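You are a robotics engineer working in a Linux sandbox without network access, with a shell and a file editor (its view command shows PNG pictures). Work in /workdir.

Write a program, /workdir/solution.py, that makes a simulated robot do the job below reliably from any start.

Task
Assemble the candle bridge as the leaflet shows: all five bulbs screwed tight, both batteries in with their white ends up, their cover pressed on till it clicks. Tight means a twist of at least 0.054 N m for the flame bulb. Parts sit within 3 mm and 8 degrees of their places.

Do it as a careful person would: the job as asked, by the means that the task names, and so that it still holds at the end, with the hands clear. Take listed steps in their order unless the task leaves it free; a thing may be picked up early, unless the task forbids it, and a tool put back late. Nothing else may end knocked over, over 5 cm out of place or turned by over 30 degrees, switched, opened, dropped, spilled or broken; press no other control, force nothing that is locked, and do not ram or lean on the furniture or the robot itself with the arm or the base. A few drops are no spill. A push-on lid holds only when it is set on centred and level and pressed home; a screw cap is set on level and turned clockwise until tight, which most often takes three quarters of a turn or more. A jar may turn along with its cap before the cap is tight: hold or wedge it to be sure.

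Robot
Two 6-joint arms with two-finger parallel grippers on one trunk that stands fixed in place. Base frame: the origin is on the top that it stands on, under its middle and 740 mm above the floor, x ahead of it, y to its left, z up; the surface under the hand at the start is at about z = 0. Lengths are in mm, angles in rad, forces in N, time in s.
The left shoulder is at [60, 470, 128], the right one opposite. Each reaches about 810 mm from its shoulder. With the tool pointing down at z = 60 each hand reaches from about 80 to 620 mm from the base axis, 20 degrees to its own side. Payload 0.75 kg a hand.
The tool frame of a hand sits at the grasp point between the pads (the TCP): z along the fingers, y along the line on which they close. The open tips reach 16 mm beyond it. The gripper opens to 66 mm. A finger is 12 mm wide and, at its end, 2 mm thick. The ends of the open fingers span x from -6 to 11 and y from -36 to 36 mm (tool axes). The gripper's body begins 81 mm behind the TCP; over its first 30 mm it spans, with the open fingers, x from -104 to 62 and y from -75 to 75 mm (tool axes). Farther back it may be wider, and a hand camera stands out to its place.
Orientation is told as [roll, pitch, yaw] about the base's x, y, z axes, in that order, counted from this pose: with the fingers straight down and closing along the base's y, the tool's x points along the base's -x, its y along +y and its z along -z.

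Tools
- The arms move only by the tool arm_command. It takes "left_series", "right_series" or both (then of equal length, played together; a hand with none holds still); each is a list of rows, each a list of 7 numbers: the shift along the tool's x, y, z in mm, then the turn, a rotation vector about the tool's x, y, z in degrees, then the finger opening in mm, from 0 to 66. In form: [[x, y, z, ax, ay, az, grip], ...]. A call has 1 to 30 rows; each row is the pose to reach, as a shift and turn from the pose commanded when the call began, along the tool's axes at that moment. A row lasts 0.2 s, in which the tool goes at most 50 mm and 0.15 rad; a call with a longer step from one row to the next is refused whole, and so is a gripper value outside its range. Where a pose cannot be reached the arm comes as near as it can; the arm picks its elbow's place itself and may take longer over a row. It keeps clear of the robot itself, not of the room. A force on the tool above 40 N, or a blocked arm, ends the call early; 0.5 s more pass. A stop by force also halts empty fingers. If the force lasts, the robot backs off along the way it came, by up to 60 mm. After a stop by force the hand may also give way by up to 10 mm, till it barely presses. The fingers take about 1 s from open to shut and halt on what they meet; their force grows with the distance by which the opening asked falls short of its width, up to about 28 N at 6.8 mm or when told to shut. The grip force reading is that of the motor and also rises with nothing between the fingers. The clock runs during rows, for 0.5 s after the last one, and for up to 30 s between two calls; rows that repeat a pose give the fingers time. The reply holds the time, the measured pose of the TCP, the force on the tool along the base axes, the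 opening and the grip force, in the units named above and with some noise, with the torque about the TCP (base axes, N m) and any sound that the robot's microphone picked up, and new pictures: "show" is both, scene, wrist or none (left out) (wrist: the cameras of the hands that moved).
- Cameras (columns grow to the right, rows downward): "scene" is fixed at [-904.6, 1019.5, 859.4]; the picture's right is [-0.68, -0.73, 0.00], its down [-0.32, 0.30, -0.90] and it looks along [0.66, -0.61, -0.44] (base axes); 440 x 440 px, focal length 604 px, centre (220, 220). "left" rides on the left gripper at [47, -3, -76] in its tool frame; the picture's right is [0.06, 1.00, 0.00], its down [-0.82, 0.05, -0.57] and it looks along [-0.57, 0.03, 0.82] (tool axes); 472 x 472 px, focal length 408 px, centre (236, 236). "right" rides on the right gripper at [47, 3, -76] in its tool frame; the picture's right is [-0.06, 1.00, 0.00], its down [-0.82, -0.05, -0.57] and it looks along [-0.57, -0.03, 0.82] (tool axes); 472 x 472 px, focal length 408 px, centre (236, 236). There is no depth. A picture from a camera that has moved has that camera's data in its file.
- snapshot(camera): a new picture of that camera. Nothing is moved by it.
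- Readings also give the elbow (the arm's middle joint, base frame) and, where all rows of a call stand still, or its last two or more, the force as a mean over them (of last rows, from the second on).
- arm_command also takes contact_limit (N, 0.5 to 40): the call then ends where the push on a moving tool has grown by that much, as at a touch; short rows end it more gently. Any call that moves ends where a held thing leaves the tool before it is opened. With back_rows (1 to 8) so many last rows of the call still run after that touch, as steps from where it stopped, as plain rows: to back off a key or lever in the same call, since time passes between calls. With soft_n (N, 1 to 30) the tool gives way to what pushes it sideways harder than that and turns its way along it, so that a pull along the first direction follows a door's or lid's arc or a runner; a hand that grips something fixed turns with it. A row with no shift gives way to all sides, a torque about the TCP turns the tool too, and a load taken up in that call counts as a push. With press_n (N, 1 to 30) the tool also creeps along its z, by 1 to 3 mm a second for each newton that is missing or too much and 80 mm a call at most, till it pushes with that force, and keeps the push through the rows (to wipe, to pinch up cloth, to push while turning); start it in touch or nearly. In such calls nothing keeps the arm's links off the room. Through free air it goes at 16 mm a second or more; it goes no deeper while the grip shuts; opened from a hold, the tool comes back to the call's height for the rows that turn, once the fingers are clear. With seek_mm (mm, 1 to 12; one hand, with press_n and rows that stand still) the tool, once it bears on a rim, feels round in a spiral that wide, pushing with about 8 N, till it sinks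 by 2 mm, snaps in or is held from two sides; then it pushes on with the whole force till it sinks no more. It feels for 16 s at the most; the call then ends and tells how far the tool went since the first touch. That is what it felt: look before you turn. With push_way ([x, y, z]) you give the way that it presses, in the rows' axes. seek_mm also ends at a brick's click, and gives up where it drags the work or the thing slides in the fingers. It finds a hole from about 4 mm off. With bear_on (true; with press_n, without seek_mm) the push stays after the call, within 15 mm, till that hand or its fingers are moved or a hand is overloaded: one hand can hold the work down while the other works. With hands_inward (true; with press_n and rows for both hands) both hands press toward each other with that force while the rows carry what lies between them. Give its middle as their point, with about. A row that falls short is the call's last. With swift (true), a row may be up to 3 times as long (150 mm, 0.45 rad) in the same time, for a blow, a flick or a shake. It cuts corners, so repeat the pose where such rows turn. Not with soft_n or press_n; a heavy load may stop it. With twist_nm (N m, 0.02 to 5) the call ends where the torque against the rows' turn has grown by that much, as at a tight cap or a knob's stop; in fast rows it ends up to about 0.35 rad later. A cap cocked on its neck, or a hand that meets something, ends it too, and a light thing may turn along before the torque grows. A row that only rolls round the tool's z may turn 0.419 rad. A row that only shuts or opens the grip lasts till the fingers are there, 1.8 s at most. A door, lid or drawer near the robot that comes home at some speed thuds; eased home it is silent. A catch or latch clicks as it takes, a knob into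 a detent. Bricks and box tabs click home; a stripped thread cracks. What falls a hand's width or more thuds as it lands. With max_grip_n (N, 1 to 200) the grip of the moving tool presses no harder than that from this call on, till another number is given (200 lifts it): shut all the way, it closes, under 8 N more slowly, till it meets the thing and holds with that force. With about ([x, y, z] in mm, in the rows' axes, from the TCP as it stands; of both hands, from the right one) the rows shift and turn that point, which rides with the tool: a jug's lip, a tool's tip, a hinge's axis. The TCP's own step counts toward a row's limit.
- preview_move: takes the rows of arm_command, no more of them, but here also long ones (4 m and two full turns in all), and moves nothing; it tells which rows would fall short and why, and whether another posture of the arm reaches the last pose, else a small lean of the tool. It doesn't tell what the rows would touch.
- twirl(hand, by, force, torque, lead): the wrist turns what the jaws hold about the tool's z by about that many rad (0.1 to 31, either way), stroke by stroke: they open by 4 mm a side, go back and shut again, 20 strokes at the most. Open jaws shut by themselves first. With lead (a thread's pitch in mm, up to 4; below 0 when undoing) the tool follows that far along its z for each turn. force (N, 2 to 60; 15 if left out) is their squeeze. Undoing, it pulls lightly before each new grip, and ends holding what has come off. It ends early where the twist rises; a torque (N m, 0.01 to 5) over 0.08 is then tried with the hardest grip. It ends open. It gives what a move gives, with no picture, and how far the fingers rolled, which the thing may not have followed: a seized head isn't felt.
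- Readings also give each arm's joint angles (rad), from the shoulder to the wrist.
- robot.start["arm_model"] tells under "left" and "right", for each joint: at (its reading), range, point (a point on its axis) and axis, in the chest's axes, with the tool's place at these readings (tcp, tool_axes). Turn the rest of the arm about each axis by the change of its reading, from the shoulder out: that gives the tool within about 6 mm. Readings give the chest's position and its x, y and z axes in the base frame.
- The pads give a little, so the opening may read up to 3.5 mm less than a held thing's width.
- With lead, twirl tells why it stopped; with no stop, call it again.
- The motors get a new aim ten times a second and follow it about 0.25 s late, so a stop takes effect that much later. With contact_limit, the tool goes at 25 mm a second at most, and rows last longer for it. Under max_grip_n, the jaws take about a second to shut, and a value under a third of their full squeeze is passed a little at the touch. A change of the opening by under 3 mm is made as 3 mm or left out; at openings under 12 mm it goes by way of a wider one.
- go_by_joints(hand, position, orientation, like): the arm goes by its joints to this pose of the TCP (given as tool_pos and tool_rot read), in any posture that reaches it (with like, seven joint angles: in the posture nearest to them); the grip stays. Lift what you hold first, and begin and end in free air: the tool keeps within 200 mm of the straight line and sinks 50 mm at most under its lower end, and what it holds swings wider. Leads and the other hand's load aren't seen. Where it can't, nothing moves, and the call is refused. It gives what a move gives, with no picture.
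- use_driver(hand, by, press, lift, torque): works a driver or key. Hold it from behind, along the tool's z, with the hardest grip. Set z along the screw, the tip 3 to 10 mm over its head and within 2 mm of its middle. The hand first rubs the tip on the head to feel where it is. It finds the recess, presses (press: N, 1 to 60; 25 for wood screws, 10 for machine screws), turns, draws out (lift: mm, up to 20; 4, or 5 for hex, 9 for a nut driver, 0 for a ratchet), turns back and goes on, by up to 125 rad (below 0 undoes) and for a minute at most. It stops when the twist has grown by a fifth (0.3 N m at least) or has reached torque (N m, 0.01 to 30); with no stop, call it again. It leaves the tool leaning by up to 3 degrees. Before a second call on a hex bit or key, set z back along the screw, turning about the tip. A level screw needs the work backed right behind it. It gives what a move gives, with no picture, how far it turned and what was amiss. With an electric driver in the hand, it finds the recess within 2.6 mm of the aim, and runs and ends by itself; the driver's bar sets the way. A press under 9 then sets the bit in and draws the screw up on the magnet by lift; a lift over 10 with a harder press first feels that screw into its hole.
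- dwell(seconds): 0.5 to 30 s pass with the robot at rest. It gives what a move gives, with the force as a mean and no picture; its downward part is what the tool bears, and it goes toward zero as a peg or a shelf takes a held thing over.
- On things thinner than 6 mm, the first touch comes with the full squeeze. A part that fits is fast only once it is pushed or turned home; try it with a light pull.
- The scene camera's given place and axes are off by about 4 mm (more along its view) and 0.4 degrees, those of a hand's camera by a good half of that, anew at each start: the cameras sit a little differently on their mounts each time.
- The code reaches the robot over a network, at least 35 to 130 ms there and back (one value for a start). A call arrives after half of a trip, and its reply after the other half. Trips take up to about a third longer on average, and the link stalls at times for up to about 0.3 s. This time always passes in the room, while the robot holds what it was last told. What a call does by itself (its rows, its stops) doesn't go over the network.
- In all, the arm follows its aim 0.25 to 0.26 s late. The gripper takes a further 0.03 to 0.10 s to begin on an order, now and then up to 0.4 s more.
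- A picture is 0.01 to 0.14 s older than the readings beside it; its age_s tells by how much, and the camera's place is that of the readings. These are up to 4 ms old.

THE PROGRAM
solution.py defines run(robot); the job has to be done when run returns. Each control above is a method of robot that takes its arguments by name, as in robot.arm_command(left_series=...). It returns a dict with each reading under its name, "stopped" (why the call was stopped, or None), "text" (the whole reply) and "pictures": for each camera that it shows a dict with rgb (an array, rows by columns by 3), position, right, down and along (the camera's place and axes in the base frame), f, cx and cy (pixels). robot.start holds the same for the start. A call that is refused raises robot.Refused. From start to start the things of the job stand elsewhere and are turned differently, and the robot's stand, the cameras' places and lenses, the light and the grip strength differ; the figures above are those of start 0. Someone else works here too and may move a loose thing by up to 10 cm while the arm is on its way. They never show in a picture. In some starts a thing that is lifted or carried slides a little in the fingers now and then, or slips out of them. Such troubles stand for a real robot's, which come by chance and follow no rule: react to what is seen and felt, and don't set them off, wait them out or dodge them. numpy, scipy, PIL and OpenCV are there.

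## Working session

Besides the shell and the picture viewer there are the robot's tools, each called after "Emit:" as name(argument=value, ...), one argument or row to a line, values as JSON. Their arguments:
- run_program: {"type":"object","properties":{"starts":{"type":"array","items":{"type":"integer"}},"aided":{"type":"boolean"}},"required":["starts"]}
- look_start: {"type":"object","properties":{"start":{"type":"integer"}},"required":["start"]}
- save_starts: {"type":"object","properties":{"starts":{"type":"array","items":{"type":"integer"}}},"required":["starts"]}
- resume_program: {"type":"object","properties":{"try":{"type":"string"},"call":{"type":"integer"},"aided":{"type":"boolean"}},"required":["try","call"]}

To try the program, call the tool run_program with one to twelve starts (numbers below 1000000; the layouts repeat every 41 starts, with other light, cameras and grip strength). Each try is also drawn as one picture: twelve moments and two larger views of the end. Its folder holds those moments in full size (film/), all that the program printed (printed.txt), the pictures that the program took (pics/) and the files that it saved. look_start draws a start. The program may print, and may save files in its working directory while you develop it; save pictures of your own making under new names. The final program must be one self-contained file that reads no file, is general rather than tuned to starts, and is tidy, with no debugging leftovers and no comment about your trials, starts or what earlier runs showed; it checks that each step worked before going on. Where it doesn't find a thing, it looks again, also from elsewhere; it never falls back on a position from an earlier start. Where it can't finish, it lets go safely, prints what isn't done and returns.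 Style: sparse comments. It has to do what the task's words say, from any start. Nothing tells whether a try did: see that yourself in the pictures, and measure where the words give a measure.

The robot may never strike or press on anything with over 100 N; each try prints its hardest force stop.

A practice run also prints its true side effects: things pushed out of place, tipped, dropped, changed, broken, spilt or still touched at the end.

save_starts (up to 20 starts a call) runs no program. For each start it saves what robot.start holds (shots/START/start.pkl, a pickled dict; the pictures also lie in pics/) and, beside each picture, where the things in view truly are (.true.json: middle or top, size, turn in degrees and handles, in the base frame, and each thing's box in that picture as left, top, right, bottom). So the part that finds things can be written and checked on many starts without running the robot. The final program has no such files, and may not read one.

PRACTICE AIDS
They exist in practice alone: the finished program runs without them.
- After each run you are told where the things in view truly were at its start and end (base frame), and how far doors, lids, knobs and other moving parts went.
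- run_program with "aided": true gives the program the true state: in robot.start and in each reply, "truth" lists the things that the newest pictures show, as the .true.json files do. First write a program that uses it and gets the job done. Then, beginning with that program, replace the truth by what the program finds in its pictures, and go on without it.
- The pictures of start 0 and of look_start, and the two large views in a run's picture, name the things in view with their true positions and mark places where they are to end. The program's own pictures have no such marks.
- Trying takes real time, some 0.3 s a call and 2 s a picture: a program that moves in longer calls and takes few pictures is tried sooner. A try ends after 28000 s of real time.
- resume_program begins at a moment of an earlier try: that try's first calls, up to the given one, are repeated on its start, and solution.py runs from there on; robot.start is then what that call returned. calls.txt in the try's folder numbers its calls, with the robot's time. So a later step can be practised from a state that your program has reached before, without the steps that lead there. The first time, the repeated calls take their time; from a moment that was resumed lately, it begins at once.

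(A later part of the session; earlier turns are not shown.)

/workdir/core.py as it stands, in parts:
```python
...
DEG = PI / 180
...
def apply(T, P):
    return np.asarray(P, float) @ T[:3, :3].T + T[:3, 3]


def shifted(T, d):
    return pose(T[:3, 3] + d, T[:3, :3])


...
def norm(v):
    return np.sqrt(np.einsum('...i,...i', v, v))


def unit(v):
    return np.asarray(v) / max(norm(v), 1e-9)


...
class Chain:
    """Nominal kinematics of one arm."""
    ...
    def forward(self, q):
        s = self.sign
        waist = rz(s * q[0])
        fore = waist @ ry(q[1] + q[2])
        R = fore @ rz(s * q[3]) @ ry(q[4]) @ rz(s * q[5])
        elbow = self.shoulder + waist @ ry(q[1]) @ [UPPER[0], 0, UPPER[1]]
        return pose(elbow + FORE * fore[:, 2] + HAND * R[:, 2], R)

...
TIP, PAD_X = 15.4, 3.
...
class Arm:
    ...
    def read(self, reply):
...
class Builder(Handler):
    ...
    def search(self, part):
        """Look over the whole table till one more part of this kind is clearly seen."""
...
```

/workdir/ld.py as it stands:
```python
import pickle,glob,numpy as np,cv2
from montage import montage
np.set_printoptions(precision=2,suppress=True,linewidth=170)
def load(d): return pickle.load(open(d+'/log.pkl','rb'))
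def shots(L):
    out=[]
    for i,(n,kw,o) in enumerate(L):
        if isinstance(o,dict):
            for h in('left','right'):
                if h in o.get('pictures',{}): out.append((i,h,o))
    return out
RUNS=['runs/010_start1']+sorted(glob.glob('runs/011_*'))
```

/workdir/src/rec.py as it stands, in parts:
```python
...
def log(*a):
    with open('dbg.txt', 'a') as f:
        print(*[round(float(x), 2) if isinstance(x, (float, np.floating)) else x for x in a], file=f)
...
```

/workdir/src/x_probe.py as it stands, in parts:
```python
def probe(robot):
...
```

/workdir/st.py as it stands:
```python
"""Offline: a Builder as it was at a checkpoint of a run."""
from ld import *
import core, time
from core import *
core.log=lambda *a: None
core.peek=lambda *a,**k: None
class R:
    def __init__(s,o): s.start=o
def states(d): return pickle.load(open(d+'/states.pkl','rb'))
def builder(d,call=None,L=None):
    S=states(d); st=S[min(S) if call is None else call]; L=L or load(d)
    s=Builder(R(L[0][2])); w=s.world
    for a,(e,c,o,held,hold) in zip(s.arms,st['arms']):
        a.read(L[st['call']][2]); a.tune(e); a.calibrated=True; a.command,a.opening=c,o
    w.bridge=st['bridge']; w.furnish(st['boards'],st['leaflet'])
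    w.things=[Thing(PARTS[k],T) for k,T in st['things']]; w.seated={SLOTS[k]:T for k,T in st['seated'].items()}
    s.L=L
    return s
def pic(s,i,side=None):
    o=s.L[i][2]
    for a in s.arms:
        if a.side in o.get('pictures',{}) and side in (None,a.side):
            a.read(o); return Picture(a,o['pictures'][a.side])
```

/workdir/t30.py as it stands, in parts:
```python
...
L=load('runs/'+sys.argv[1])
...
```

Emit:
run_program(
  starts=[36,37,38,39,40,64],
  aided=true,
)

```text
start 36: the program ran to its end; ended at 1155 s after 644 calls; force stops 0; side effects: none; picture: runs/035_start36/film.png
truly, at the start (base frame, mm): candle bridge middle [316.0, 22.0, 64.0], turned -152.0 degrees; candle collar middle [231.0, 242.0, 15.0], turned 63.0 degrees; candle sleeve middle [510.0, 366.0, 32.0], turned 156.0 degrees; candle collar middle [295.0, 290.0, 15.0], turned -90.0 degrees; candle sleeve middle [529.0, 414.0, 32.0], turned -170.0 degrees; candle collar middle [136.0, 242.0, 7.0], turned 103.0 degrees; candle sleeve middle [461.0, 172.0, 32.0], turned 83.0 degrees; candle collar middle [539.0, 308.0, 12.0], turned 74.0 degrees; candle sleeve middle [408.0, 374.0, 32.0], turned 54.0 degrees; candle collar middle [325.0, 361.0, 15.0], turned -85.0 degrees; candle sleeve middle [396.0, 460.0, 11.0], turned -4.0 degrees; battery middle [384.0, -218.0, 33.0], turned -38.0 degrees; battery middle [369.0, -370.0, 33.0], turned 89.0 degrees; flame bulb middle [232.0, -277.0, 34.0], turned 133.0 degrees; flame bulb middle [231.0, -224.0, 17.0], turned -95.0 degrees; flame bulb middle [234.0, -179.0, 34.0], turned 127.0 degrees
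truly, at the end (base frame, mm): candle bridge middle [238.0, -33.0, 64.0], turned -165.0 degrees; candle collar middle [299.0, -47.0, 55.0], turned -31.0 degrees; candle sleeve middle [300.0, -47.0, 85.0], turned 62.0 degrees; candle collar middle [354.0, -32.0, 37.0], turned -3.0 degrees; candle sleeve middle [191.0, -76.0, 85.0], turned 138.0 degrees; candle collar middle [191.0, -77.0, 55.0], turned -40.0 degrees; candle sleeve middle [353.0, -32.0, 67.0], turned 50.0 degrees; candle collar middle [246.0, -62.0, 73.0], turned 42.0 degrees; candle sleeve middle [138.0, -91.0, 67.0], turned -32.0 degrees; candle collar middle [138.0, -92.0, 37.0], turned 38.0 degrees; candle sleeve middle [246.0, -62.0, 103.0], turned -175.0 degrees; flame bulb middle [192.0, -77.0, 127.0], turned 130.0 degrees; flame bulb middle [246.0, -62.0, 145.0], turned 0.0 degrees; flame bulb middle [354.0, -32.0, 109.0], turned 160.0 degrees; flame bulb middle [138.0, -92.0, 109.0], turned -1.0 degrees; flame bulb middle [300.0, -47.0, 127.0], turned 81.0 degrees
The candle bridge is assembled.

start 37: the program ran to its end; ended at 1314 s after 651 calls; force stops 0; side effects: none; picture: runs/035_start37/film.png
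truly, at the start (base frame, mm): candle bridge middle [352.0, -43.0, 64.0], turned 81.0 degrees; candle collar middle [217.0, 308.0, 15.0], turned -162.0 degrees; candle sleeve middle [377.0, 363.0, 32.0], turned 157.0 degrees; candle collar middle [245.0, 240.0, 15.0], turned -90.0 degrees; candle sleeve middle [470.0, 309.0, 32.0], turned 139.0 degrees; candle collar middle [169.0, 185.0, 11.0], turned -168.0 degrees; candle sleeve middle [267.0, 153.0, 32.0], turned 86.0 degrees; candle collar middle [458.0, 385.0, 13.0], turned -137.0 degrees; candle sleeve middle [258.0, 369.0, 32.0], turned -12.0 degrees; candle collar middle [319.0, 344.0, 15.0], turned 140.0 degrees; candle sleeve middle [453.0, 222.0, 32.0], turned -128.0 degrees; battery middle [447.0, -386.0, 33.0], turned 52.0 degrees; battery middle [340.0, -234.0, 33.0], turned -77.0 degrees; flame bulb middle [214.0, -263.0, 34.0], turned -113.0 degrees; flame bulb middle [230.0, -463.0, 34.0], turned -48.0 degrees; flame bulb middle [141.0, -364.0, 9.0], turned 74.0 degrees
truly, at the end (base frame, mm): candle bridge middle [250.0, -92.0, 64.0], turned 19.0 degrees; candle collar middle [240.0, -64.0, 73.0], turned -33.0 degrees; candle sleeve middle [293.0, -45.0, 85.0], turned 6.0 degrees; candle collar middle [346.0, -28.0, 37.0], turned 30.0 degrees; candle sleeve middle [346.0, -27.0, 67.0], turned 97.0 degrees; candle collar middle [293.0, -45.0, 55.0], turned 53.0 degrees; candle sleeve middle [188.0, -82.0, 85.0], turned 132.0 degrees; candle collar middle [135.0, -101.0, 37.0], turned 157.0 degrees; candle sleeve middle [241.0, -63.0, 103.0], turned 86.0 degrees; candle collar middle [188.0, -82.0, 55.0], turned -112.0 degrees; candle sleeve middle [135.0, -100.0, 67.0], turned 172.0 degrees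; flame bulb middle [346.0, -27.0, 109.0], turned -88.0 degrees; flame bulb middle [293.0, -45.0, 127.0], turned -9.0 degrees; flame bulb middle [141.0, -364.0, 9.0], turned 74.0 degrees; flame bulb middle [188.0, -82.0, 127.0], turned -166.0 degrees; flame bulb middle [135.0, -100.0, 109.0], turned -54.0 degrees
Stopped: right hand out of reach, approached as far as the arm can.
Not fitted: bulb (1).

start 38: the program ran to its end; ended at 1246 s after 664 calls; force stops 0; side effects: none; picture: runs/035_start38/film.png
truly, at the start (base frame, mm): candle bridge middle [274.0, 9.0, 64.0], turned 22.0 degrees; candle collar middle [259.0, 235.0, 15.0], turned 146.0 degrees; candle sleeve middle [500.0, 251.0, 32.0], turned -82.0 degrees; candle collar middle [174.0, 397.0, 7.0], turned -167.0 degrees; candle sleeve middle [377.0, 395.0, 32.0], turned -34.0 degrees; candle collar middle [289.0, 319.0, 15.0], turned 86.0 degrees; candle sleeve middle [420.0, 429.0, 32.0], turned -48.0 degrees; candle collar middle [356.0, 340.0, 15.0], turned -24.0 degrees; candle sleeve middle [409.0, 249.0, 32.0], turned 131.0 degrees; candle collar middle [485.0, 479.0, 15.0], turned -123.0 degrees; candle sleeve middle [343.0, 458.0, 32.0], turned -135.0 degrees; battery middle [505.0, -165.0, 33.0], turned -35.0 degrees; battery middle [318.0, -328.0, 33.0], turned -82.0 degrees; flame bulb middle [203.0, -264.0, 26.0], turned 28.0 degrees; flame bulb middle [265.0, -235.0, 34.0], turned 16.0 degrees; flame bulb middle [255.0, -376.0, 34.0], turned -1.0 degrees
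truly, at the end (base frame, mm): candle bridge middle [237.0, -32.0, 64.0], turned -164.0 degrees; candle collar middle [192.0, -77.0, 55.0], turned -66.0 degrees; candle sleeve middle [353.0, -31.0, 67.0], turned -135.0 degrees; candle collar middle [246.0, -61.0, 73.0], turned -48.0 degrees; candle sleeve middle [245.0, -62.0, 103.0], turned 166.0 degrees; candle collar middle [299.0, -46.0, 55.0], turned 178.0 degrees; candle sleeve middle [299.0, -46.0, 85.0], turned 43.0 degrees; candle collar middle [138.0, -92.0, 37.0], turned -162.0 degrees; candle sleeve middle [138.0, -92.0, 67.0], turned 64.0 degrees; candle collar middle [353.0, -31.0, 37.0], turned -48.0 degrees; candle sleeve middle [192.0, -77.0, 85.0], turned 21.0 degrees; flame bulb middle [299.0, -46.0, 127.0], turned 42.0 degrees; flame bulb middle [137.0, -92.0, 109.0], turned -92.0 degrees; flame bulb middle [191.0, -76.0, 127.0], turned 23.0 degrees; flame bulb middle [353.0, -31.0, 109.0], turned -38.0 degrees; flame bulb middle [245.0, -61.0, 145.0], turned 170.0 degrees
The candle bridge is assembled.

start 39: the program ran to its end; ended at 1153 s after 647 calls; force stops 0; side effects: none; picture: runs/035_start39/film.png
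truly, at the start (base frame, mm): candle bridge middle [351.0, -4.0, 64.0], turned -91.0 degrees; candle collar middle [75.0, 161.0, 7.0], turned 138.0 degrees; candle sleeve middle [332.0, 184.0, 32.0], turned -161.0 degrees; candle collar middle [225.0, 409.0, 13.0], turned 30.0 degrees; candle sleeve middle [395.0, 230.0, 32.0], turned 58.0 degrees; candle collar middle [239.0, 177.0, 15.0], turned -50.0 degrees; candle sleeve middle [476.0, 270.0, 32.0], turned -29.0 degrees; candle collar middle [412.0, 433.0, 14.0], turned -5.0 degrees; candle sleeve middle [515.0, 408.0, 32.0], turned 177.0 degrees; candle collar middle [328.0, 439.0, 12.0], turned 121.0 degrees; candle sleeve middle [511.0, 313.0, 32.0], turned 93.0 degrees; battery middle [489.0, -268.0, 33.0], turned -8.0 degrees; battery middle [499.0, -327.0, 33.0], turned -76.0 degrees; flame bulb middle [209.0, -258.0, 26.0], turned 140.0 degrees; flame bulb middle [234.0, -353.0, 34.0], turned -111.0 degrees; flame bulb middle [284.0, -399.0, 34.0], turned -48.0 degrees
truly, at the end (base frame, mm): candle bridge middle [241.0, -37.0, 64.0], turned -163.0 degrees; candle collar middle [357.0, -33.0, 37.0], turned -112.0 degrees; candle sleeve middle [144.0, -100.0, 67.0], turned 159.0 degrees; candle collar middle [250.0, -66.0, 73.0], turned -172.0 degrees; candle sleeve middle [303.0, -49.0, 85.0], turned 37.0 degrees; candle collar middle [143.0, -100.0, 37.0], turned -31.0 degrees; candle sleeve middle [197.0, -83.0, 85.0], turned -116.0 degrees; candle collar middle [303.0, -49.0, 55.0], turned 4.0 degrees; candle sleeve middle [357.0, -33.0, 67.0], turned 106.0 degrees; candle collar middle [197.0, -83.0, 55.0], turned -55.0 degrees; candle sleeve middle [250.0, -66.0, 103.0], turned 41.0 degrees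; flame bulb middle [304.0, -49.0, 127.0], turned 175.0 degrees; flame bulb middle [250.0, -66.0, 145.0], turned -113.0 degrees; flame bulb middle [197.0, -83.0, 127.0], turned -2.0 degrees; flame bulb middle [357.0, -32.0, 109.0], turned 165.0 degrees; battery cover middle [230.0, -3.0, 56.0], turned 17.0 degrees
The candle bridge is assembled.

start 40: the program ran to its end; ended at 1170 s after 627 calls; force stops 0; side effects: none; picture: runs/035_start40/film.png
truly, at the start (base frame, mm): candle bridge middle [215.0, -45.0, 64.0], turned -62.0 degrees; candle sleeve middle [443.0, 195.0, 32.0], turned 87.0 degrees; candle collar middle [187.0, 370.0, 15.0], turned 75.0 degrees; candle sleeve middle [474.0, 324.0, 32.0], turned -120.0 degrees; candle sleeve middle [364.0, 175.0, 32.0], turned -177.0 degrees; candle collar middle [320.0, 165.0, 15.0], turned -90.0 degrees; candle sleeve middle [345.0, 292.0, 32.0], turned -62.0 degrees; candle collar middle [414.0, 350.0, 15.0], turned -22.0 degrees; candle sleeve middle [401.0, 161.0, 32.0], turned -80.0 degrees; battery middle [462.0, -335.0, 33.0], turned 49.0 degrees; battery middle [301.0, -374.0, 33.0], turned 111.0 degrees; flame bulb middle [219.0, -330.0, 34.0], turned 151.0 degrees; flame bulb middle [224.0, -480.0, 34.0], turned -27.0 degrees; flame bulb middle [175.0, -223.0, 26.0], turned -101.0 degrees; flame bulb middle [281.0, -325.0, 34.0], turned 1.0 degrees; flame bulb middle [455.0, -298.0, 34.0], turned 136.0 degrees
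truly, at the end (base frame, mm): candle bridge middle [251.0, -94.0, 64.0], turned 12.0 degrees; candle collar middle [355.0, -42.0, 37.0], turned 12.0 degrees; candle sleeve middle [189.0, -76.0, 85.0], turned -22.0 degrees; candle collar middle [244.0, -65.0, 73.0], turned -160.0 degrees; candle sleeve middle [135.0, -88.0, 67.0], turned 163.0 degrees; candle collar middle [190.0, -76.0, 55.0], turned -60.0 degrees; candle sleeve middle [354.0, -42.0, 67.0], turned 168.0 degrees; candle collar middle [135.0, -87.0, 37.0], turned -113.0 degrees; candle sleeve middle [245.0, -65.0, 103.0], turned 128.0 degrees; candle collar middle [300.0, -53.0, 55.0], turned 73.0 degrees; candle sleeve middle [299.0, -53.0, 85.0], turned -105.0 degrees; flame bulb middle [299.0, -53.0, 127.0], turned 179.0 degrees; flame bulb middle [244.0, -64.0, 145.0], turned 17.0 degrees; flame bulb middle [354.0, -42.0, 109.0], turned -125.0 degrees; flame bulb middle [190.0, -76.0, 127.0], turned -133.0 degrees; flame bulb middle [135.0, -87.0, 109.0], turned -54.0 degrees
The candle bridge is assembled.

start 64: the program ran to its end; ended at 1354 s after 725 calls; force stops 0; side effects: none; picture: runs/035_start64/film.png
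truly, at the start (base frame, mm): candle bridge middle [194.0, -63.0, 64.0], turned 58.0 degrees; candle collar middle [187.0, 203.0, 15.0], turned -80.0 degrees; candle sleeve middle [379.0, 127.0, 32.0], turned -87.0 degrees; candle collar middle [193.0, 271.0, 15.0], turned -45.0 degrees; candle sleeve middle [329.0, 171.0, 32.0], turned 19.0 degrees; candle collar middle [16.0, 343.0, 7.0], turned -83.0 degrees; candle collar middle [392.0, 270.0, 15.0], turned -154.0 degrees; candle sleeve middle [247.0, 304.0, 32.0], turned 103.0 degrees; candle collar middle [374.0, 348.0, 15.0], turned -24.0 degrees; candle sleeve middle [401.0, 198.0, 32.0], turned 28.0 degrees; battery middle [230.0, -307.0, 33.0], turned -125.0 degrees; battery middle [390.0, -425.0, 33.0], turned 78.0 degrees; flame bulb middle [101.0, -274.0, 9.0], turned -78.0 degrees; flame bulb middle [173.0, -313.0, 34.0], turned 55.0 degrees; flame bulb middle [296.0, -368.0, 34.0], turned -5.0 degrees; flame bulb middle [337.0, -389.0, 34.0], turned 176.0 degrees
truly, at the end (base frame, mm): candle bridge middle [250.0, -93.0, 64.0], turned 15.0 degrees; candle collar middle [349.0, -35.0, 37.0], turned 55.0 degrees; candle sleeve middle [350.0, -35.0, 67.0], turned -96.0 degrees; candle collar middle [295.0, -50.0, 55.0], turned -124.0 degrees; candle sleeve middle [188.0, -79.0, 85.0], turned -18.0 degrees; candle collar middle [241.0, -65.0, 73.0], turned 153.0 degrees; candle sleeve middle [241.0, -64.0, 103.0], turned -103.0 degrees; candle collar middle [134.0, -94.0, 37.0], turned -147.0 degrees; candle sleeve middle [295.0, -50.0, 85.0], turned -129.0 degrees; candle collar middle [188.0, -79.0, 55.0], turned 70.0 degrees; candle sleeve middle [134.0, -94.0, 67.0], turned -11.0 degrees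; flame bulb middle [242.0, -64.0, 145.0], turned -160.0 degrees; flame bulb middle [188.0, -79.0, 127.0], turned 108.0 degrees; flame bulb middle [296.0, -50.0, 127.0], turned 154.0 degrees; flame bulb middle [350.0, -35.0, 109.0], turned -71.0 degrees; flame bulb middle [134.0, -94.0, 109.0], turned 108.0 degrees
The candle bridge is assembled.
```

```bash
cd /workdir && python3 rep.py 035 | cut -c1-170 | grep -v "TROUBLE right hand out\|STOP right" | head -70; grep "pick bulb\|thing bulb" runs/035_start37/dbg.txt | cut -c1-150; grep -A30 "SLOT 17" runs/035_start37/dbg.txt | cut -c1-230
```

```text
== runs/035_start36 slots 18 real 1060.74 cpu 89.93 things 18
  154 [6 collar] load 0.85 268 [-0.07 0.05 4.05 0.21 -0.05 -0.46]
  389 [17 bulb] load 0.72 55 [-2.64 -0.13 1.06 -0.61 0.57 -0.72]
== runs/035_start37 slots 18 real 1140.99 cpu 138.26 things 18
  50 [1 battery] TROUBLE stopped in row 7 (right hand): the held thing left the tool; the commanded pose is now the measured one follow
  52 [1 battery] new battery [ 345.37 -229.38 32.84] 1.0 0.9
  135 [5 collar] gone collar [171.16 186.54 10.71] 0.0
  138 [5 collar] TROUBLE the collar is not where it was pick
  140 [5 collar] new collar [103.39 226.23 5.71] 0.99 0.89
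  149 [5 collar] down 5 [ 0.15 -1.17 4.43 -0.73 -0.76 -0.07]
  151 [5 collar] STALLED
  263 [10 sleeve] down 5 [-0.67 1.31 -4.24 0.33 0.57 -0.11]
  425 [17 bulb] TROUBLE stopped in row 7 (right hand): the arm was blocked (arm near the robot's body); the commanded pose is now the measured one follow
  440 [17 bulb] TROUBLE stopped in row 14 (right hand): the arm was blocked (arm near the robot's body); the commanded pose is now the measured one follow
  445 [17 bulb] TROUBLE stopped in row 8 (right hand): the arm was blocked (arm near the robot's body); the commanded pose is now the measured one follow
== runs/035_start38 slots 18 real 1121.33 cpu 96.37 things 18
  39 [0 battery] load 0.73 64 [-0.33 -0.02 -1.84 0.25 -4.46 0.06]
  393 [17 bulb] lay down [ 435. -470. 9.4] [-0. -1. 0.]
== runs/035_start39 slots 18 real 1019.6 cpu 95.7 things 18
  145 [5 collar] seen collar 0.71 96 7598 0.92 [ 0.8 0.08 -2.94 0.12 0.35 -0.22]
== runs/035_start40 slots 18 real 1053.26 cpu 90.36 things 18
  113 [4 collar] down 5 [ 1.48 -1.14 4.5 -0.32 0.07 0.26]
== runs/035_start64 slots 18 real 1230.64 cpu 133.72 things 18
  36 [0 battery] down 5 [ 1.15 -1.72 -0.37 0.09 -0.43 0.1 ]
  57 [1 battery] load 0.70 64 [ 0.3 0.07 -1.29 0.05 -4.25 -0.04]
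  132 [5 collar] load 0.74 297 [-0.34 0.06 3.01 -0.29 -5.11 0.45]
  384 [16 bulb] STALLED
  390 [16 bulb] STALLED
  396 [16 bulb] STALLED
  403 [16 bulb] STALLED
  409 [16 bulb] STALLED
  415 [16 bulb] STALLED
  422 [16 bulb] STALLED
  429 [16 bulb] STALLED
  435 [16 bulb] STALLED
  459 [17 bulb] lay down [ 360. -410. 17.4] [ 0.83 -0.55 0. ]
  464 [17 bulb] load 0.85 123 [-0.58 -0.09 2.95 -0.74 2. 0.74]
thing bulb [ 219.12 -260.78   34.45] up 1.00 0.93
thing bulb [ 297.79 -376.83   35.01] up 1.00 0.9
thing bulb [ 480.26 -313.43   36.71] up 1.00 0.87
thing bulb [ 237.01 -459.19   35.3 ] up 1.00 0.94
thing bulb [ 147.72 -362.31    9.62] up -0.00 0.91
  pick bulb right [ 480.26 -313.43   36.71] up 1.00 lean 0 cost 2.09 score 0.84 63 [ 1.88  0.58 -1.28  0.1   0.05  7.6 ]
  pick bulb right [ 219.12 -260.78   34.45] up 1.00 lean 0 cost 4.53 score 0.92 63 [ 0.45 -0.51 -0.02  0.05  0.07  0.21]
  pick bulb right [ 297.79 -376.83   35.01] up 1.00 lean 0 cost 3.73 score 0.91 64 [ 0.91  0.01  0.11 -0.01  0.1  -3.3 ]
  pick bulb right [ 237.01 -459.19   35.3 ] up 1.00 lean 0 cost 6.48 score 0.92 63 [ 0.75 -0.66 -0.41  0.08  0.09 -4.07]
  pick bulb right [ 147.72 -362.31    9.62] up -0.00 lean 105 cost 19.86 score 0.88 126 [ 0.66 -0.09  0.47 -0.23 -1.94 -0.44]
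  pick bulb right [ 148.38 -362.4    10.09] up -0.03 lean 120 cost 21.19 score 0.88 126 [ 0.21  0.11  0.3   0.12 -0.8   0.11]
  pick bulb right [ 148.59 -362.29   10.39] up -0.05 lean -120 cost 25.81 score 0.74 112 [ 1.18 -0.67 -0.22  0.32  0.4  -0.04]
  pick bulb right [ 149.77 -362.97   10.17] up -0.04 lean 120 cost 30.72 score 0.9 129 [-0.97  0.8   0.1   0.13 -0.59  0.06]
  pick bulb right [ 148.8  -362.17   10.27] up -0.05 lean -120 cost 31.38 score 0.79 112 [ 1.23 -0.71  0.01  0.43  0.37 -0.04]
  pick bulb right [ 150.03 -362.88   10.28] up -0.04 lean -120 cost 33.82 score 0.76 115 [-0.19 -0.16  0.25  0.36 -0.14  0.04]
SLOT 17 bulb
  pick bulb right [ 147.72 -362.31    9.62] up -0.00 lean 105 cost 19.86 score 0.88 126 [ 0.66 -0.09  0.47 -0.23 -1.94 -0.44]
STOP right right hand out of reach, approached as far as the arm can row 1 (row 1: the arm would meet the robot's body; short by 4.0 mm and 0.017 rad) [-0.3  0.7  7.4]
TROUBLE right hand out of reach, approached as far as the arm can follow
STOP right right hand out of reach, approached as far as the arm can row 3 (row 3: the arm would meet the robot's body; short by 4.0 mm and 0.157 rad) [1.5 0.5 6.7]
TROUBLE right hand out of reach, approached as far as the arm can follow
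  pick bulb right [ 148.38 -362.4    10.09] up -0.03 lean 120 cost 21.19 score 0.88 126 [ 0.21  0.11  0.3   0.12 -0.8   0.11]
STOP right right hand out of reach, approached as far as the arm can row 1 (row 1: the arm would meet the robot's body; short by 4.0 mm and 0.0 rad) [2.1 0.1 6.1]
TROUBLE right hand out of reach, approached as far as the arm can follow
STOP right right hand out of reach, approached as far as the arm can row 2 (row 2: the arm would meet the robot's body; short by 5.0 mm and 0.157 rad) [1.  1.2 7.1]
TROUBLE right hand out of reach, approached as far as the arm can follow
STOP right right hand out of reach, approached as far as the arm can row 7 (row 7: the arm would meet the robot's body; short by 8.0 mm and 0.07 rad) [ 7.  10.8  3.2]
TROUBLE right hand out of reach, approached as far as the arm can follow
STOP right right hand out of reach, approached as far as the arm can row 6 (row 6: the arm would meet the robot's body; short by 6.0 mm and 0.0 rad) [ 7.5  9.9 -3.8]
TROUBLE right hand out of reach, approached as far as the arm can follow
STOP right right hand out of reach, approached as far as the arm can row 6 (row 6: the arm would meet the robot's body; short by 8.0 mm and 0.052 rad) [1.3 0.3 7.2]
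TROUBLE right hand out of reach, approached as far as the arm can follow
  pick bulb right [ 148.59 -362.29   10.39] up -0.05 lean -120 cost 25.81 score 0.74 112 [ 1.18 -0.67 -0.22  0.32  0.4  -0.04]
STOP right right hand out of reach, approached as far as the arm can row 2 (row 2: the arm would meet the robot's body; short by 10.0 mm and 0.0 rad) [-0.6  0.4  6.6]
TROUBLE right hand out of reach, approached as far as the arm can follow
STOP right stopped in row 7 (right hand): the arm was blocked (arm near the robot's body); the commanded pose is now the measured one None [-7.8 -8.3 -2.8]
TROUBLE stopped in row 7 (right hand): the arm was blocked (arm near the robot's body); the commanded pose is now the measured one follow
STOP right right hand out of reach, approached as far as the arm can row 8 (row 8: the arm would meet the robot's body; short by 7.0 mm and 0.0 rad) [ 4.9 13.1 -5. ]
TROUBLE right hand out of reach, approached as far as the arm can follow
STOP right right hand out of reach, approached as far as the arm can row 8 (row 8: the arm would meet the robot's body; short by 8.0 mm and 0.07 rad) [-0.2  0.7  7.8]
TROUBLE right hand out of reach, approached as far as the arm can follow
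STOP right right hand out of reach, approached as far as the arm can row 10 (row 10: the arm would meet the robot's body; short by 8.0 mm and 0.0 rad) [ 8.  11.4 -2.2]
TROUBLE right hand out of reach, approached as far as the arm can follow
STOP right right hand out of reach, approached as far as the arm can row 3 (row 3: the arm would meet the robot's body; short by 3.0 mm and 0.087 rad) [-0.1  0.2  7.8]
TROUBLE right hand out of reach, approached as far as the arm can follow
STOP right right hand out of reach, approached as far as the arm can row 6 (row 6: the arm would meet the robot's body; short by 12.0 mm and 0.087 rad) [0.6 0.5 7.7]
```

```bash
cd /workdir && cat t30.py | head -20; cat > t44.py <<'E'
from st import *
d='runs/035_start37'; L=load(d); S=states(d); n=max(S); s=builder(d,n,L); a=s.arms[1]
print(n,(a.offsets/DEG).round(1),a.base)
for i in range(n+1,n+22):
    nm,kw,o=L[i]; a.read(o); T=a.chain.forward(a.q); out=unit((T[:3,3]-a.chain.shoulder)*[1,1,0])
    tip=apply(T,(0,0,TIP)); C=a.tool
    f=o['stopped'] or next((o[k] for k in o if 'out of reach' in k),'')
    print(i,len(kw.get('right_series',[])),a.q.round(2),'r %.0f z %.0f'%(norm((tip-a.chain.shoulder)[:2]),tip[2]),'cal r %.0f'%norm((apply(C,(0,0,TIP))-a.chain.shoulder)[:2]),'tilt %.0f z.o %.2f y.o %.2f x.o %.2f'%(np.degrees(np.arccos(-T[2,2])),T[:3,2]@out,T[:3,1]@out,T[:3,0]@out),'w%.0f'%a.width,f[:30])
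E
python3 t44.py
```

```text
from ld import *
import sys
np.set_printoptions(precision=2,suppress=True,linewidth=200)
L=load('runs/'+sys.argv[1])
for i in range(int(sys.argv[2]),min(int(sys.argv[3])+1,len(L))):
    n,kw,o=L[i]; h='left' if 'left_series' in kw else 'right'
    if not isinstance(o,dict): print(i,o); continue
    t=o['text']
    print(i,h[0],len(kw[h+'_series']),np.round(o[h+'_tool_pos']).astype(int),np.array(o[h+'_joint angles']),np.array(o[h+'_force']).round(0), 'PIC' if o.get('pictures') else '')
    for line in t.splitlines():
        if not any(line.startswith(k) for k in ('clock','left_','right_','chest')): print('     ',line[:400])
592 [-0.3 -0.5  0.1  2.3 -2.2  1. ] [ 0.59 -0.14 -1.48]
593 23 [ 0.72 -0.23  2.42  0.04  1.36  0.98] r 148 z 62 cal r 157 tilt 24 z.o -0.40 y.o 0.80 x.o -0.45 w66 
594 5 [ 0.72 -0.23  2.43  0.04  1.35  0.98] r 147 z 59 cal r 156 tilt 24 z.o -0.40 y.o 0.80 x.o -0.45 w33 row 1 (row 1: the arm would me
595 14 [ 0.72 -0.37  2.24  0.04  1.69  1.  ] r 147 z 145 cal r 156 tilt 24 z.o -0.41 y.o 0.80 x.o -0.44 w33 
596 21 [ 0.57 -0.15  2.35  0.13  1.49 -1.73] r 149 z 74 cal r 159 tilt 32 z.o -0.49 y.o -0.87 x.o -0.10 w66 
597 6 [ 0.55 -0.12  2.36  0.13  1.47 -2.  ] r 148 z 68 cal r 158 tilt 33 z.o -0.50 y.o -0.86 x.o 0.11 w66 row 3 (row 3: the arm would me
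598 14 [ 0.55 -0.26  2.18  0.14  1.8  -1.94] r 149 z 153 cal r 158 tilt 34 z.o -0.51 y.o -0.86 x.o 0.10 w66 
599 20 [ 0.52 -0.09  2.34  0.15  1.48  0.47] r 152 z 67 cal r 162 tilt 34 z.o -0.51 y.o 0.61 x.o -0.61 w66 
600 4 [ 0.52 -0.08  2.36  0.15  1.44  0.77] r 150 z 57 cal r 160 tilt 34 z.o -0.51 y.o 0.77 x.o -0.40 w66 
601 5 [ 0.52 -0.07  2.37  0.15  1.42  0.77] r 150 z 54 cal r 160 tilt 34 z.o -0.50 y.o 0.77 x.o -0.39 w33 row 1 (row 1: the arm would me
602 14 [ 0.52 -0.24  2.21  0.15  1.76  0.83] r 149 z 140 cal r 158 tilt 35 z.o -0.51 y.o 0.77 x.o -0.38 w33 
603 21 [ 0.53 -0.13  2.35  0.15  1.5  -1.77] r 148 z 73 cal r 158 tilt 34 z.o -0.50 y.o -0.86 x.o -0.10 w66 
604 6 [ 0.54 -0.12  2.35  0.14  1.48 -1.87] r 149 z 70 cal r 159 tilt 33 z.o -0.50 y.o -0.87 x.o -0.01 w66 row 2 (row 2: the arm would me
605 14 [ 0.54 -0.26  2.17  0.15  1.81 -1.8 ] r 149 z 156 cal r 158 tilt 34 z.o -0.51 y.o -0.86 x.o -0.03 w66 
606 9 [ 1.01 -0.35  2.46 -0.09  1.37 -1.76] r 141 z 74 cal r 148 tilt 20 z.o -0.32 y.o -0.88 x.o 0.34 w66 row 7 (row 7: the arm would me
607 14 [ 1.03 -0.48  2.24 -0.09  1.72 -1.77] r 140 z 164 cal r 146 tilt 20 z.o -0.31 y.o -0.89 x.o 0.32 w66 
608 23 [ 1.04 -0.14  2.24 -0.15  1.34  0.89] r 217 z 77 cal r 223 tilt 19 z.o -0.27 y.o 0.60 x.o -0.75 w66 
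609 7 [ 1.07 -0.33  2.48 -0.15  1.29  1.38] r 153 z 64 cal r 159 tilt 18 z.o -0.25 y.o 0.86 x.o -0.44 w66 row 6 (row 6: the arm would me
610 14 [ 1.08 -0.49  2.27 -0.14  1.64  1.35] r 148 z 153 cal r 154 tilt 18 z.o -0.25 y.o 0.88 x.o -0.42 w66 
611 8 [ 0.62 -0.16  2.36  0.1   1.46  0.87] r 149 z 70 cal r 159 tilt 30 z.o -0.47 y.o 0.78 x.o -0.41 w66 row 6 (row 6: the arm would me
612 14 [ 0.6  -0.29  2.17  0.1   1.79  0.9 ] r 149 z 156 cal r 157 tilt 31 z.o -0.49 y.o 0.77 x.o -0.41 w66 
613 21 [ 0.54 -0.13  2.33  0.14  1.5  -1.75] r 152 z 77 cal r 162 tilt 33 z.o -0.49 y.o -0.86 x.o -0.10 w66 
```

```bash
cd /workdir && cat fitself.py | head -24; ls runs/031*/ ; python3 - <<'E'
import pickle,glob,collections,re
for f in glob.glob('runs/031*/probe.pkl'):
    P=pickle.load(open(f,'rb')); print(f,len(P),[type(x) for x in P[0]]); 
    print(P[3][-1][:600]); print(P[3][1].shape)
P=pickle.load(open('runs/033_start23/probe.pkl','rb')); print(P[0][2][:700])
E
```

```text
import pickle,numpy as np,re,collections
from core import *
np.set_printoptions(precision=2,suppress=True,linewidth=200)
P=pickle.load(open('runs/031_start24/probe.pkl','rb'))
why=collections.Counter()
free=[];bound=[]
for s,q,t in P:
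    ch=Chain(s)
    m=re.search(r'would fall short: row ([\d, ]+) \(row (\d+): ([^;]*);',t)
    if t.startswith('every'):
        why['free']+=1; free+= [(ch,x) for x in q]; continue
    if not m: why[t[:60]]+=1; continue
    k=int(m.group(2))-2; why[m.group(3)]+=1
    if k<1: why['early']+=1; continue
    if 'body' in m.group(3):
        bound.append((ch,q[k-1],q[k]))
    free+=[(ch,x) for x in q[:k]]
print(why,len(free),len(bound))
pickle.dump((free,bound),open('self.pkl','wb'))
for ch,a,b in bound[:60]:
    T=ch.forward((a+b)/2); sh=ch.shoulder
    r=lambda d: norm((T[:3,3]-d*T[:3,2]-sh)[:2])
    rad=unit((T[:3,3]-sh)*[1,1,0])
    print(ch.sign,(a+b)/2,'z %3.0f'%T[2,3],'r0 %3.0f r100 %3.0f r200 %3.0f'%(r(0),r(100),r(200)),'x.rad %.2f'%(T[:3,0]@rad), 'z.rad %.2f'%(T[:3,2]@rad))
calls.txt
film
film.png
pics
printed.txt
probe.pkl
solution.py
runs/031_start24/probe.pkl 650 [<class 'str'>, <class 'numpy.ndarray'>, <class 'str'>]
left hand would fall short: row 25, 26, 27, 28, 29, 30 (row 25: the arm would meet the robot's body; short by 6.0 mm and 0.0 rad; no clear posture reaches the last pose from here)
(29, 6)
left hand would fall short: row 15, 16, 17, 18, 19, 20, 21, 22, 23, 24, 25, 26, 27, 28, 29, 30 (row 15: the arm would meet the robot's body; short by 5.0 mm and 0.0 rad; no clear posture reaches the last pose from here)
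```

```bash
cd /workdir && cat > self8.py <<'E'
import pickle,numpy as np,re,collections
from core import *
np.set_printoptions(precision=1,suppress=True,linewidth=200)
rows=[]
def add(side,o,q,t):
    ch=Chain(side)
    m=re.search(r'would fall short: row ([\d, ]+) \(row (\d+): ([^;]*); short by ([\d.]+) mm and ([\d.]+) rad',t)
    if not m or 'body' not in m[3]: return
    k=int(m[2])-2
    if k<1: return
    Ts=[ch.forward(x) for x in q[:k+1]]; s=np.r_[0,np.cumsum([norm(a[:3,3]-b[:3,3]) for a,b in zip(Ts,Ts[1:])])]
    at=s[-1]-float(m[4])
    if at<0 or float(m[5])>.02: return
    qq=np.array([np.interp(at,s,c) for c in q[:k+1].T]); T=ch.forward(qq)
    M=np.diag([1,1,1,1.]) if side=='left' else np.diag([1,-1,1,1.])
    rows.append((side,o,qq,M@shifted(T,-ch.shoulder*[1,1,0])@M,float(m[4])))
for s,q,t in pickle.load(open('runs/031_start24/probe.pkl','rb')): add(s,66.,q,t)
for o,q,t in pickle.load(open('runs/033_start23/probe.pkl','rb')): add('left',o,q,t)
pickle.dump(rows,open('self8.pkl','wb'))
print(collections.Counter((r[0],r[1]) for r in rows),collections.Counter(r[4] for r in rows).most_common(8))
T=np.array([r[3] for r in rows]); O=np.array([r[1] for r in rows])
def clear(p,K,T=T,O=O):
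    cx,cy,a,b,z0,z1=p[:6]; out=[]
    for x,y,al,z,rho in p[6:].reshape(K,5):
        for s in(-1,1):
            P=T[:,:3,3]+x*T[:,:3,0]+(s*(y+al*O/200))[:,None]*T[:,:3,1]+z*T[:,:3,2]
            d=np.c_[np.maximum(abs(P[:,0]-cx)-abs(a),0),np.maximum(abs(P[:,1]-cy)-abs(b),0),np.maximum(P[:,2]-z1,0)+np.maximum(z0-P[:,2],0)]
            out.append(norm(d)-rho)
    return np.array(out)
rng=np.random.default_rng(0)
for K in(1,2,3):
    best=None
    for t in range(14):
        p=np.r_[0,0,rng.uniform(1,60,2),rng.uniform(0,50),rng.uniform(50,140),np.c_[rng.normal(0,15,K),rng.uniform(0,30,K),rng.uniform(0,100,K),np.r_[0,rng.uniform(-150,-20,K-1)],rng.uniform(60,110,K)].ravel()]
        f=least_squares(lambda p:np.r_[clear(p,K).min(0),p*.01],p,loss='soft_l1',f_scale=2,max_nfev=60)
        if best is None or f.cost<best.cost: best=f
    r=clear(best.x,K); print(K,'%.0f'%best.cost,best.x[:6],best.x[6:].reshape(K,5).tolist().__class__ and best.x[6:].reshape(K,5),np.percentile(r.min(0),(0,2,10,50,90,98,100)),np.bincount(r.argmin(0)//2),flush=True)
E
timeout 550 python3 self8.py
```

```text
Counter({('left', 46.0): 317, ('left', 4.0): 315, ('left', 66.0): 280, ('right', 66.0): 80}) [(4.0, 274), (5.0, 258), (6.0, 127), (3.0, 122), (7.0, 54), (10.0, 42), (9.0, 42), (8.0, 36)]
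1 7 [ 39.6 -39.8 156.4 149.  227.6   1. ] [[-12.6  33.9  51.9 -20.9 226.6]] [-0.  -0.  -0.  -0.  -0.  -0.   0.2] [992]
2 7 [ 36.1 -38.2 161.2 144.3 230.3  11.6] [[ -5.2  38.6  57.8 -33.8 218.7]
 [  0.    0.    0.    0.    0. ]] [-0.  -0.  -0.  -0.  -0.  -0.   0.3] [992]
3 8 [ 13.5 -26.2 152.1 115.3 190.6  -8.1] [[  10.1   26.1   45.2   11.6  198.7]
 [ -24.5   50.8  -37.8 -118.7  198.7]
 [   0.     0.     0.     0.     0. ]] [-0.  -0.  -0.  -0.  -0.  -0.   0.1] [776 216]
```

```bash
cd /workdir && cat > self9.py <<'E'
import pickle,numpy as np
from core import *
np.set_printoptions(precision=1,suppress=True,linewidth=200)
rows=pickle.load(open('self8.pkl','rb'))
T=np.array([r[3] for r in rows]); O=np.array([r[1] for r in rows]); Q=np.array([r[2] for r in rows])
def clear(p,K,T=T,O=O):
    cx,cy,a,b,z0,dz=p[:6]; out=[]
    for x,y,al,z,rho in p[6:].reshape(K,5):
        for s in(-1,1):
            P=T[:,:3,3]+x*T[:,:3,0]+(s*(y+al*O/200))[:,None]*T[:,:3,1]+z*T[:,:3,2]
            d=np.c_[np.maximum(abs(P[:,0]-cx)-a,0),np.maximum(abs(P[:,1]-cy)-b,0),np.maximum(P[:,2]-z0-dz,0)+np.maximum(z0-P[:,2],0)]
            out.append(norm(d)-rho)
    return np.array(out)
if __name__=='__main__':
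  rng=np.random.default_rng(0)
  for K in(1,2,3):
    best=None
    lo=np.r_[-50,-50,0,0,-50,0,np.tile([-70,0,-1,-220,20],K)]; hi=np.r_[50,50,60,60,150,150,np.tile([70,80,101,20,200],K)]
    for t in range(14):
        p=np.r_[0,0,rng.uniform(1,40,2),rng.uniform(0,80),rng.uniform(5,80),np.c_[rng.normal(0,15,K),rng.uniform(0,30,K),rng.uniform(0,100,K),np.r_[0,rng.uniform(-150,-20,K-1)],rng.uniform(60,110,K)].ravel()]
        f=least_squares(lambda p:np.r_[clear(p,K).min(0),p*.01],p,bounds=(lo,hi),loss='soft_l1',f_scale=2,max_nfev=60)
        if best is None or f.cost<best.cost: best=f
    r=clear(best.x,K); print(K,'%.0f'%best.cost,best.x[:6],best.x[6:].reshape(K,5),np.percentile(r.min(0),(0,2,10,50,90,98,100)),np.bincount(r.argmin(0)//2),flush=True)
    pickle.dump(best.x,open('self9_%d.pkl'%K,'wb'))
E
timeout 550 python3 self9.py
```

```text
1 8611 [-0.8  3.7 19.4 18.2 57.2  0. ] [[ -0.1   7.6  94.7 -23.6 115.3]] [-27.1 -14.8  -7.1  -0.1   7.8  31.2 108.9] [992]
2 6538 [-1.   3.8 21.3 20.1 60.7  0. ] [[   1.4    9.5   79.   -15.3  108.7]
 [  -1.9   24.2   -1.  -107.   148.1]] [-30.5 -16.1  -6.6   0.1   5.4  22.1  49.7] [832 160]
3 6194 [-0.7  3.4 21.8 20.1 60.9  0. ] [[   1.4    9.5   78.1  -14.9  107.9]
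 [ -69.6   23.1   47.1 -131.3  118. ]
 [   0.1   27.6   15.2  -80.6  130.4]] [-30.6 -16.   -6.2  -0.    5.5  16.8  50.1] [816  16 160]
```

```bash
cd /workdir && cat > self10.py <<'E'
from self9 import *
from st import load
tip=T[:,:3,3]+TIP*T[:,:3,2]; r=norm(tip[:,:2]); out=tip*[1,1,0]/r[:,None]
zo=(T[:,:3,2]*out).sum(1); yo=abs((T[:,:3,1]*out).sum(1)); az=np.degrees(np.arctan2(tip[:,1],tip[:,0]))
print('tip radius at the limit: rows tip z, columns z.out; y.out<.4')
for z0,z1 in((-20,20),(20,45),(45,70),(70,100),(100,140),(140,300)):
    print(z0,z1,['%s'%(np.percentile(r[m],(10,50,90)).round(0) if m.sum()>2 else '-')+'n%d'%m.sum() for a,b in((-1,-.75),(-.75,-.5),(-.5,-.25),(-.25,.1),(.1,1)) for m in[(tip[:,2]>z0)&(tip[:,2]<=z1)&(zo>a)&(zo<=b)&(yo<.4)]])
print('by azimuth, z.out<-.5, low:',[(a,np.percentile(r[m],(50,90)).round(0).tolist()) for a in range(-130,30,20) for m in[(az>a)&(az<=a+20)&(zo<-.5)&(zo>-.8)&(yo<.3)&(tip[:,2]<20)] if m.sum()>2])
p=pickle.load(open('self9_2.pkl','rb')); L=load('runs/035_start37'); ch=Chain('right'); M=np.diag([1,-1,1,1.]); v=[]
for i in range(593,len(L)):
    o=L[i][2]
    if any('out of reach' in k for k in o):
        q=np.delete(np.array(o['right_joint angles']),2); P=M@shifted(ch.forward(q),-ch.shoulder*[1,1,0])@M
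        v.append(clear(p,2,P[None],np.array([66.])).min())
print(np.array(v))
res=clear(p,2).min(0)
for o in(4,46,66): print(o,np.percentile(res[O==o],(1,10,50,90,99)))
E
python3 self10.py
```

```text
tip radius at the limit: rows tip z, columns z.out; y.out<.4
-20 20 ['[ 87.  99. 107.]n188', '[104. 112. 118.]n173', '[114. 120. 126.]n165', '[123. 129. 149.]n47', '[174. 193. 256.]n5']
20 45 ['-n2', '[109. 120. 130.]n3', '[111. 126. 154.]n3', '-n2', '-n2']
45 70 ['-n2', '[107. 122. 127.]n4', '[103. 122. 122.]n3', '[118. 123. 135.]n9', '[128. 131. 162.]n3']
70 100 ['-n0', '-n0', '-n0', '-n1', '-n2']
100 140 ['-n0', '-n2', '-n1', '[67. 77. 81.]n3', '[108. 117. 158.]n3']
140 300 ['-n0', '-n1', '-n2', '[46. 53. 71.]n3', '[79. 88. 94.]n3']
by azimuth, z.out<-.5, low: [(-130, [111.0, 115.0]), (-110, [113.0, 116.0]), (-90, [105.0, 111.0]), (-70, [110.0, 115.0]), (-50, [115.0, 119.0]), (-30, [114.0, 118.0]), (-10, [109.0, 115.0]), (10, [110.0, 112.0])]
[ 3.03  9.43  8.54 10.28  0.48  3.97 12.53  6.19  1.07 12.35  2.83  5.56 -0.69  8.32  5.   10.11  6.95]
4 [-11.31  -4.5   -0.01   3.69   5.48]
46 [-11.6   -4.85   0.16   3.77   6.66]
66 [-26.29 -11.76  -0.22  11.37  40.54]
```

```bash
cd /workdir && cat > self11.py <<'E'
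from self9 import *
tip=T[:,:3,3]+TIP*T[:,:3,2]; r=norm(tip[:,:2]); out=tip*[1,1,0]/r[:,None]
zo=(T[:,:3,2]*out).sum(1); m=(zo<.15)&(tip[:,2]<150)&(T[:,2,2]<-.45)
T,O=T[m],O[m]; print(m.sum())
L=pickle.load(open('runs/035_start37/log.pkl','rb')); ch=Chain('right'); M=np.diag([1,-1,1,1.]); X=[]
for i in range(593,len(L)):
    o=L[i][2]
    if any('out of reach' in k for k in o):
        X.append(M@shifted(ch.forward(np.delete(np.array(o['right_joint angles']),2)),-ch.shoulder*[1,1,0])@M)
X=np.array(X)
def cl(p,T,O):
    h,y1,z1,r1,y2,z2,r2,a=p; out=[]
    for s in(-1,1):
        for y,z,rho in((y1+a*O/200,z1,r1),(y2+0*O,z2,r2)):
            P=T[:,:3,3]+(s*y)[:,None]*T[:,:3,1]+z*T[:,:3,2]
            out.append(norm(P-[0,0,h])-rho)
    return np.min(out,0)
f=least_squares(lambda p:np.r_[cl(p,T,O),cl(p,X,66.+0*X[:,0,0])-3],[60,9,-15,135,24,-107,172,80],loss='soft_l1',f_scale=3)
print(f.x,np.percentile(cl(f.x,T,O),(0,2,10,50,90,98,100)),cl(f.x,X,66.+0*X[:,0,0]))
for p in([60,8,-15,136,26,-100,172,100],):
    print(p,np.percentile(cl(p,T,O),(0,2,10,50,90,98,100)),cl(p,X,66.+0*X[:,0,0]))
E
python3 self11.py
```

```text
839
[ 47.1   5.1 -14.8 130.4  29.3 -99.5 169.7 105.3] [-26.4 -16.   -8.1   0.1   6.1  12.6  40.1] [ 8.4 14.2 13.3 15.4  4.7  9.1 18.1 10.   5.2 18.1  7.9 10.   2.5 13.   8.6 16.1 10.7]
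[60, 8, -15, 136, 26, -100, 172, 100] [-42.  -29.5 -14.4  -4.8   1.    4.9  31.1] [ -2.    2.9   3.7   3.7  -7.6  -2.    7.1   0.2  -6.1   7.1  -3.   -2.2 -10.1   3.5  -0.8   6.6   1. ]
```

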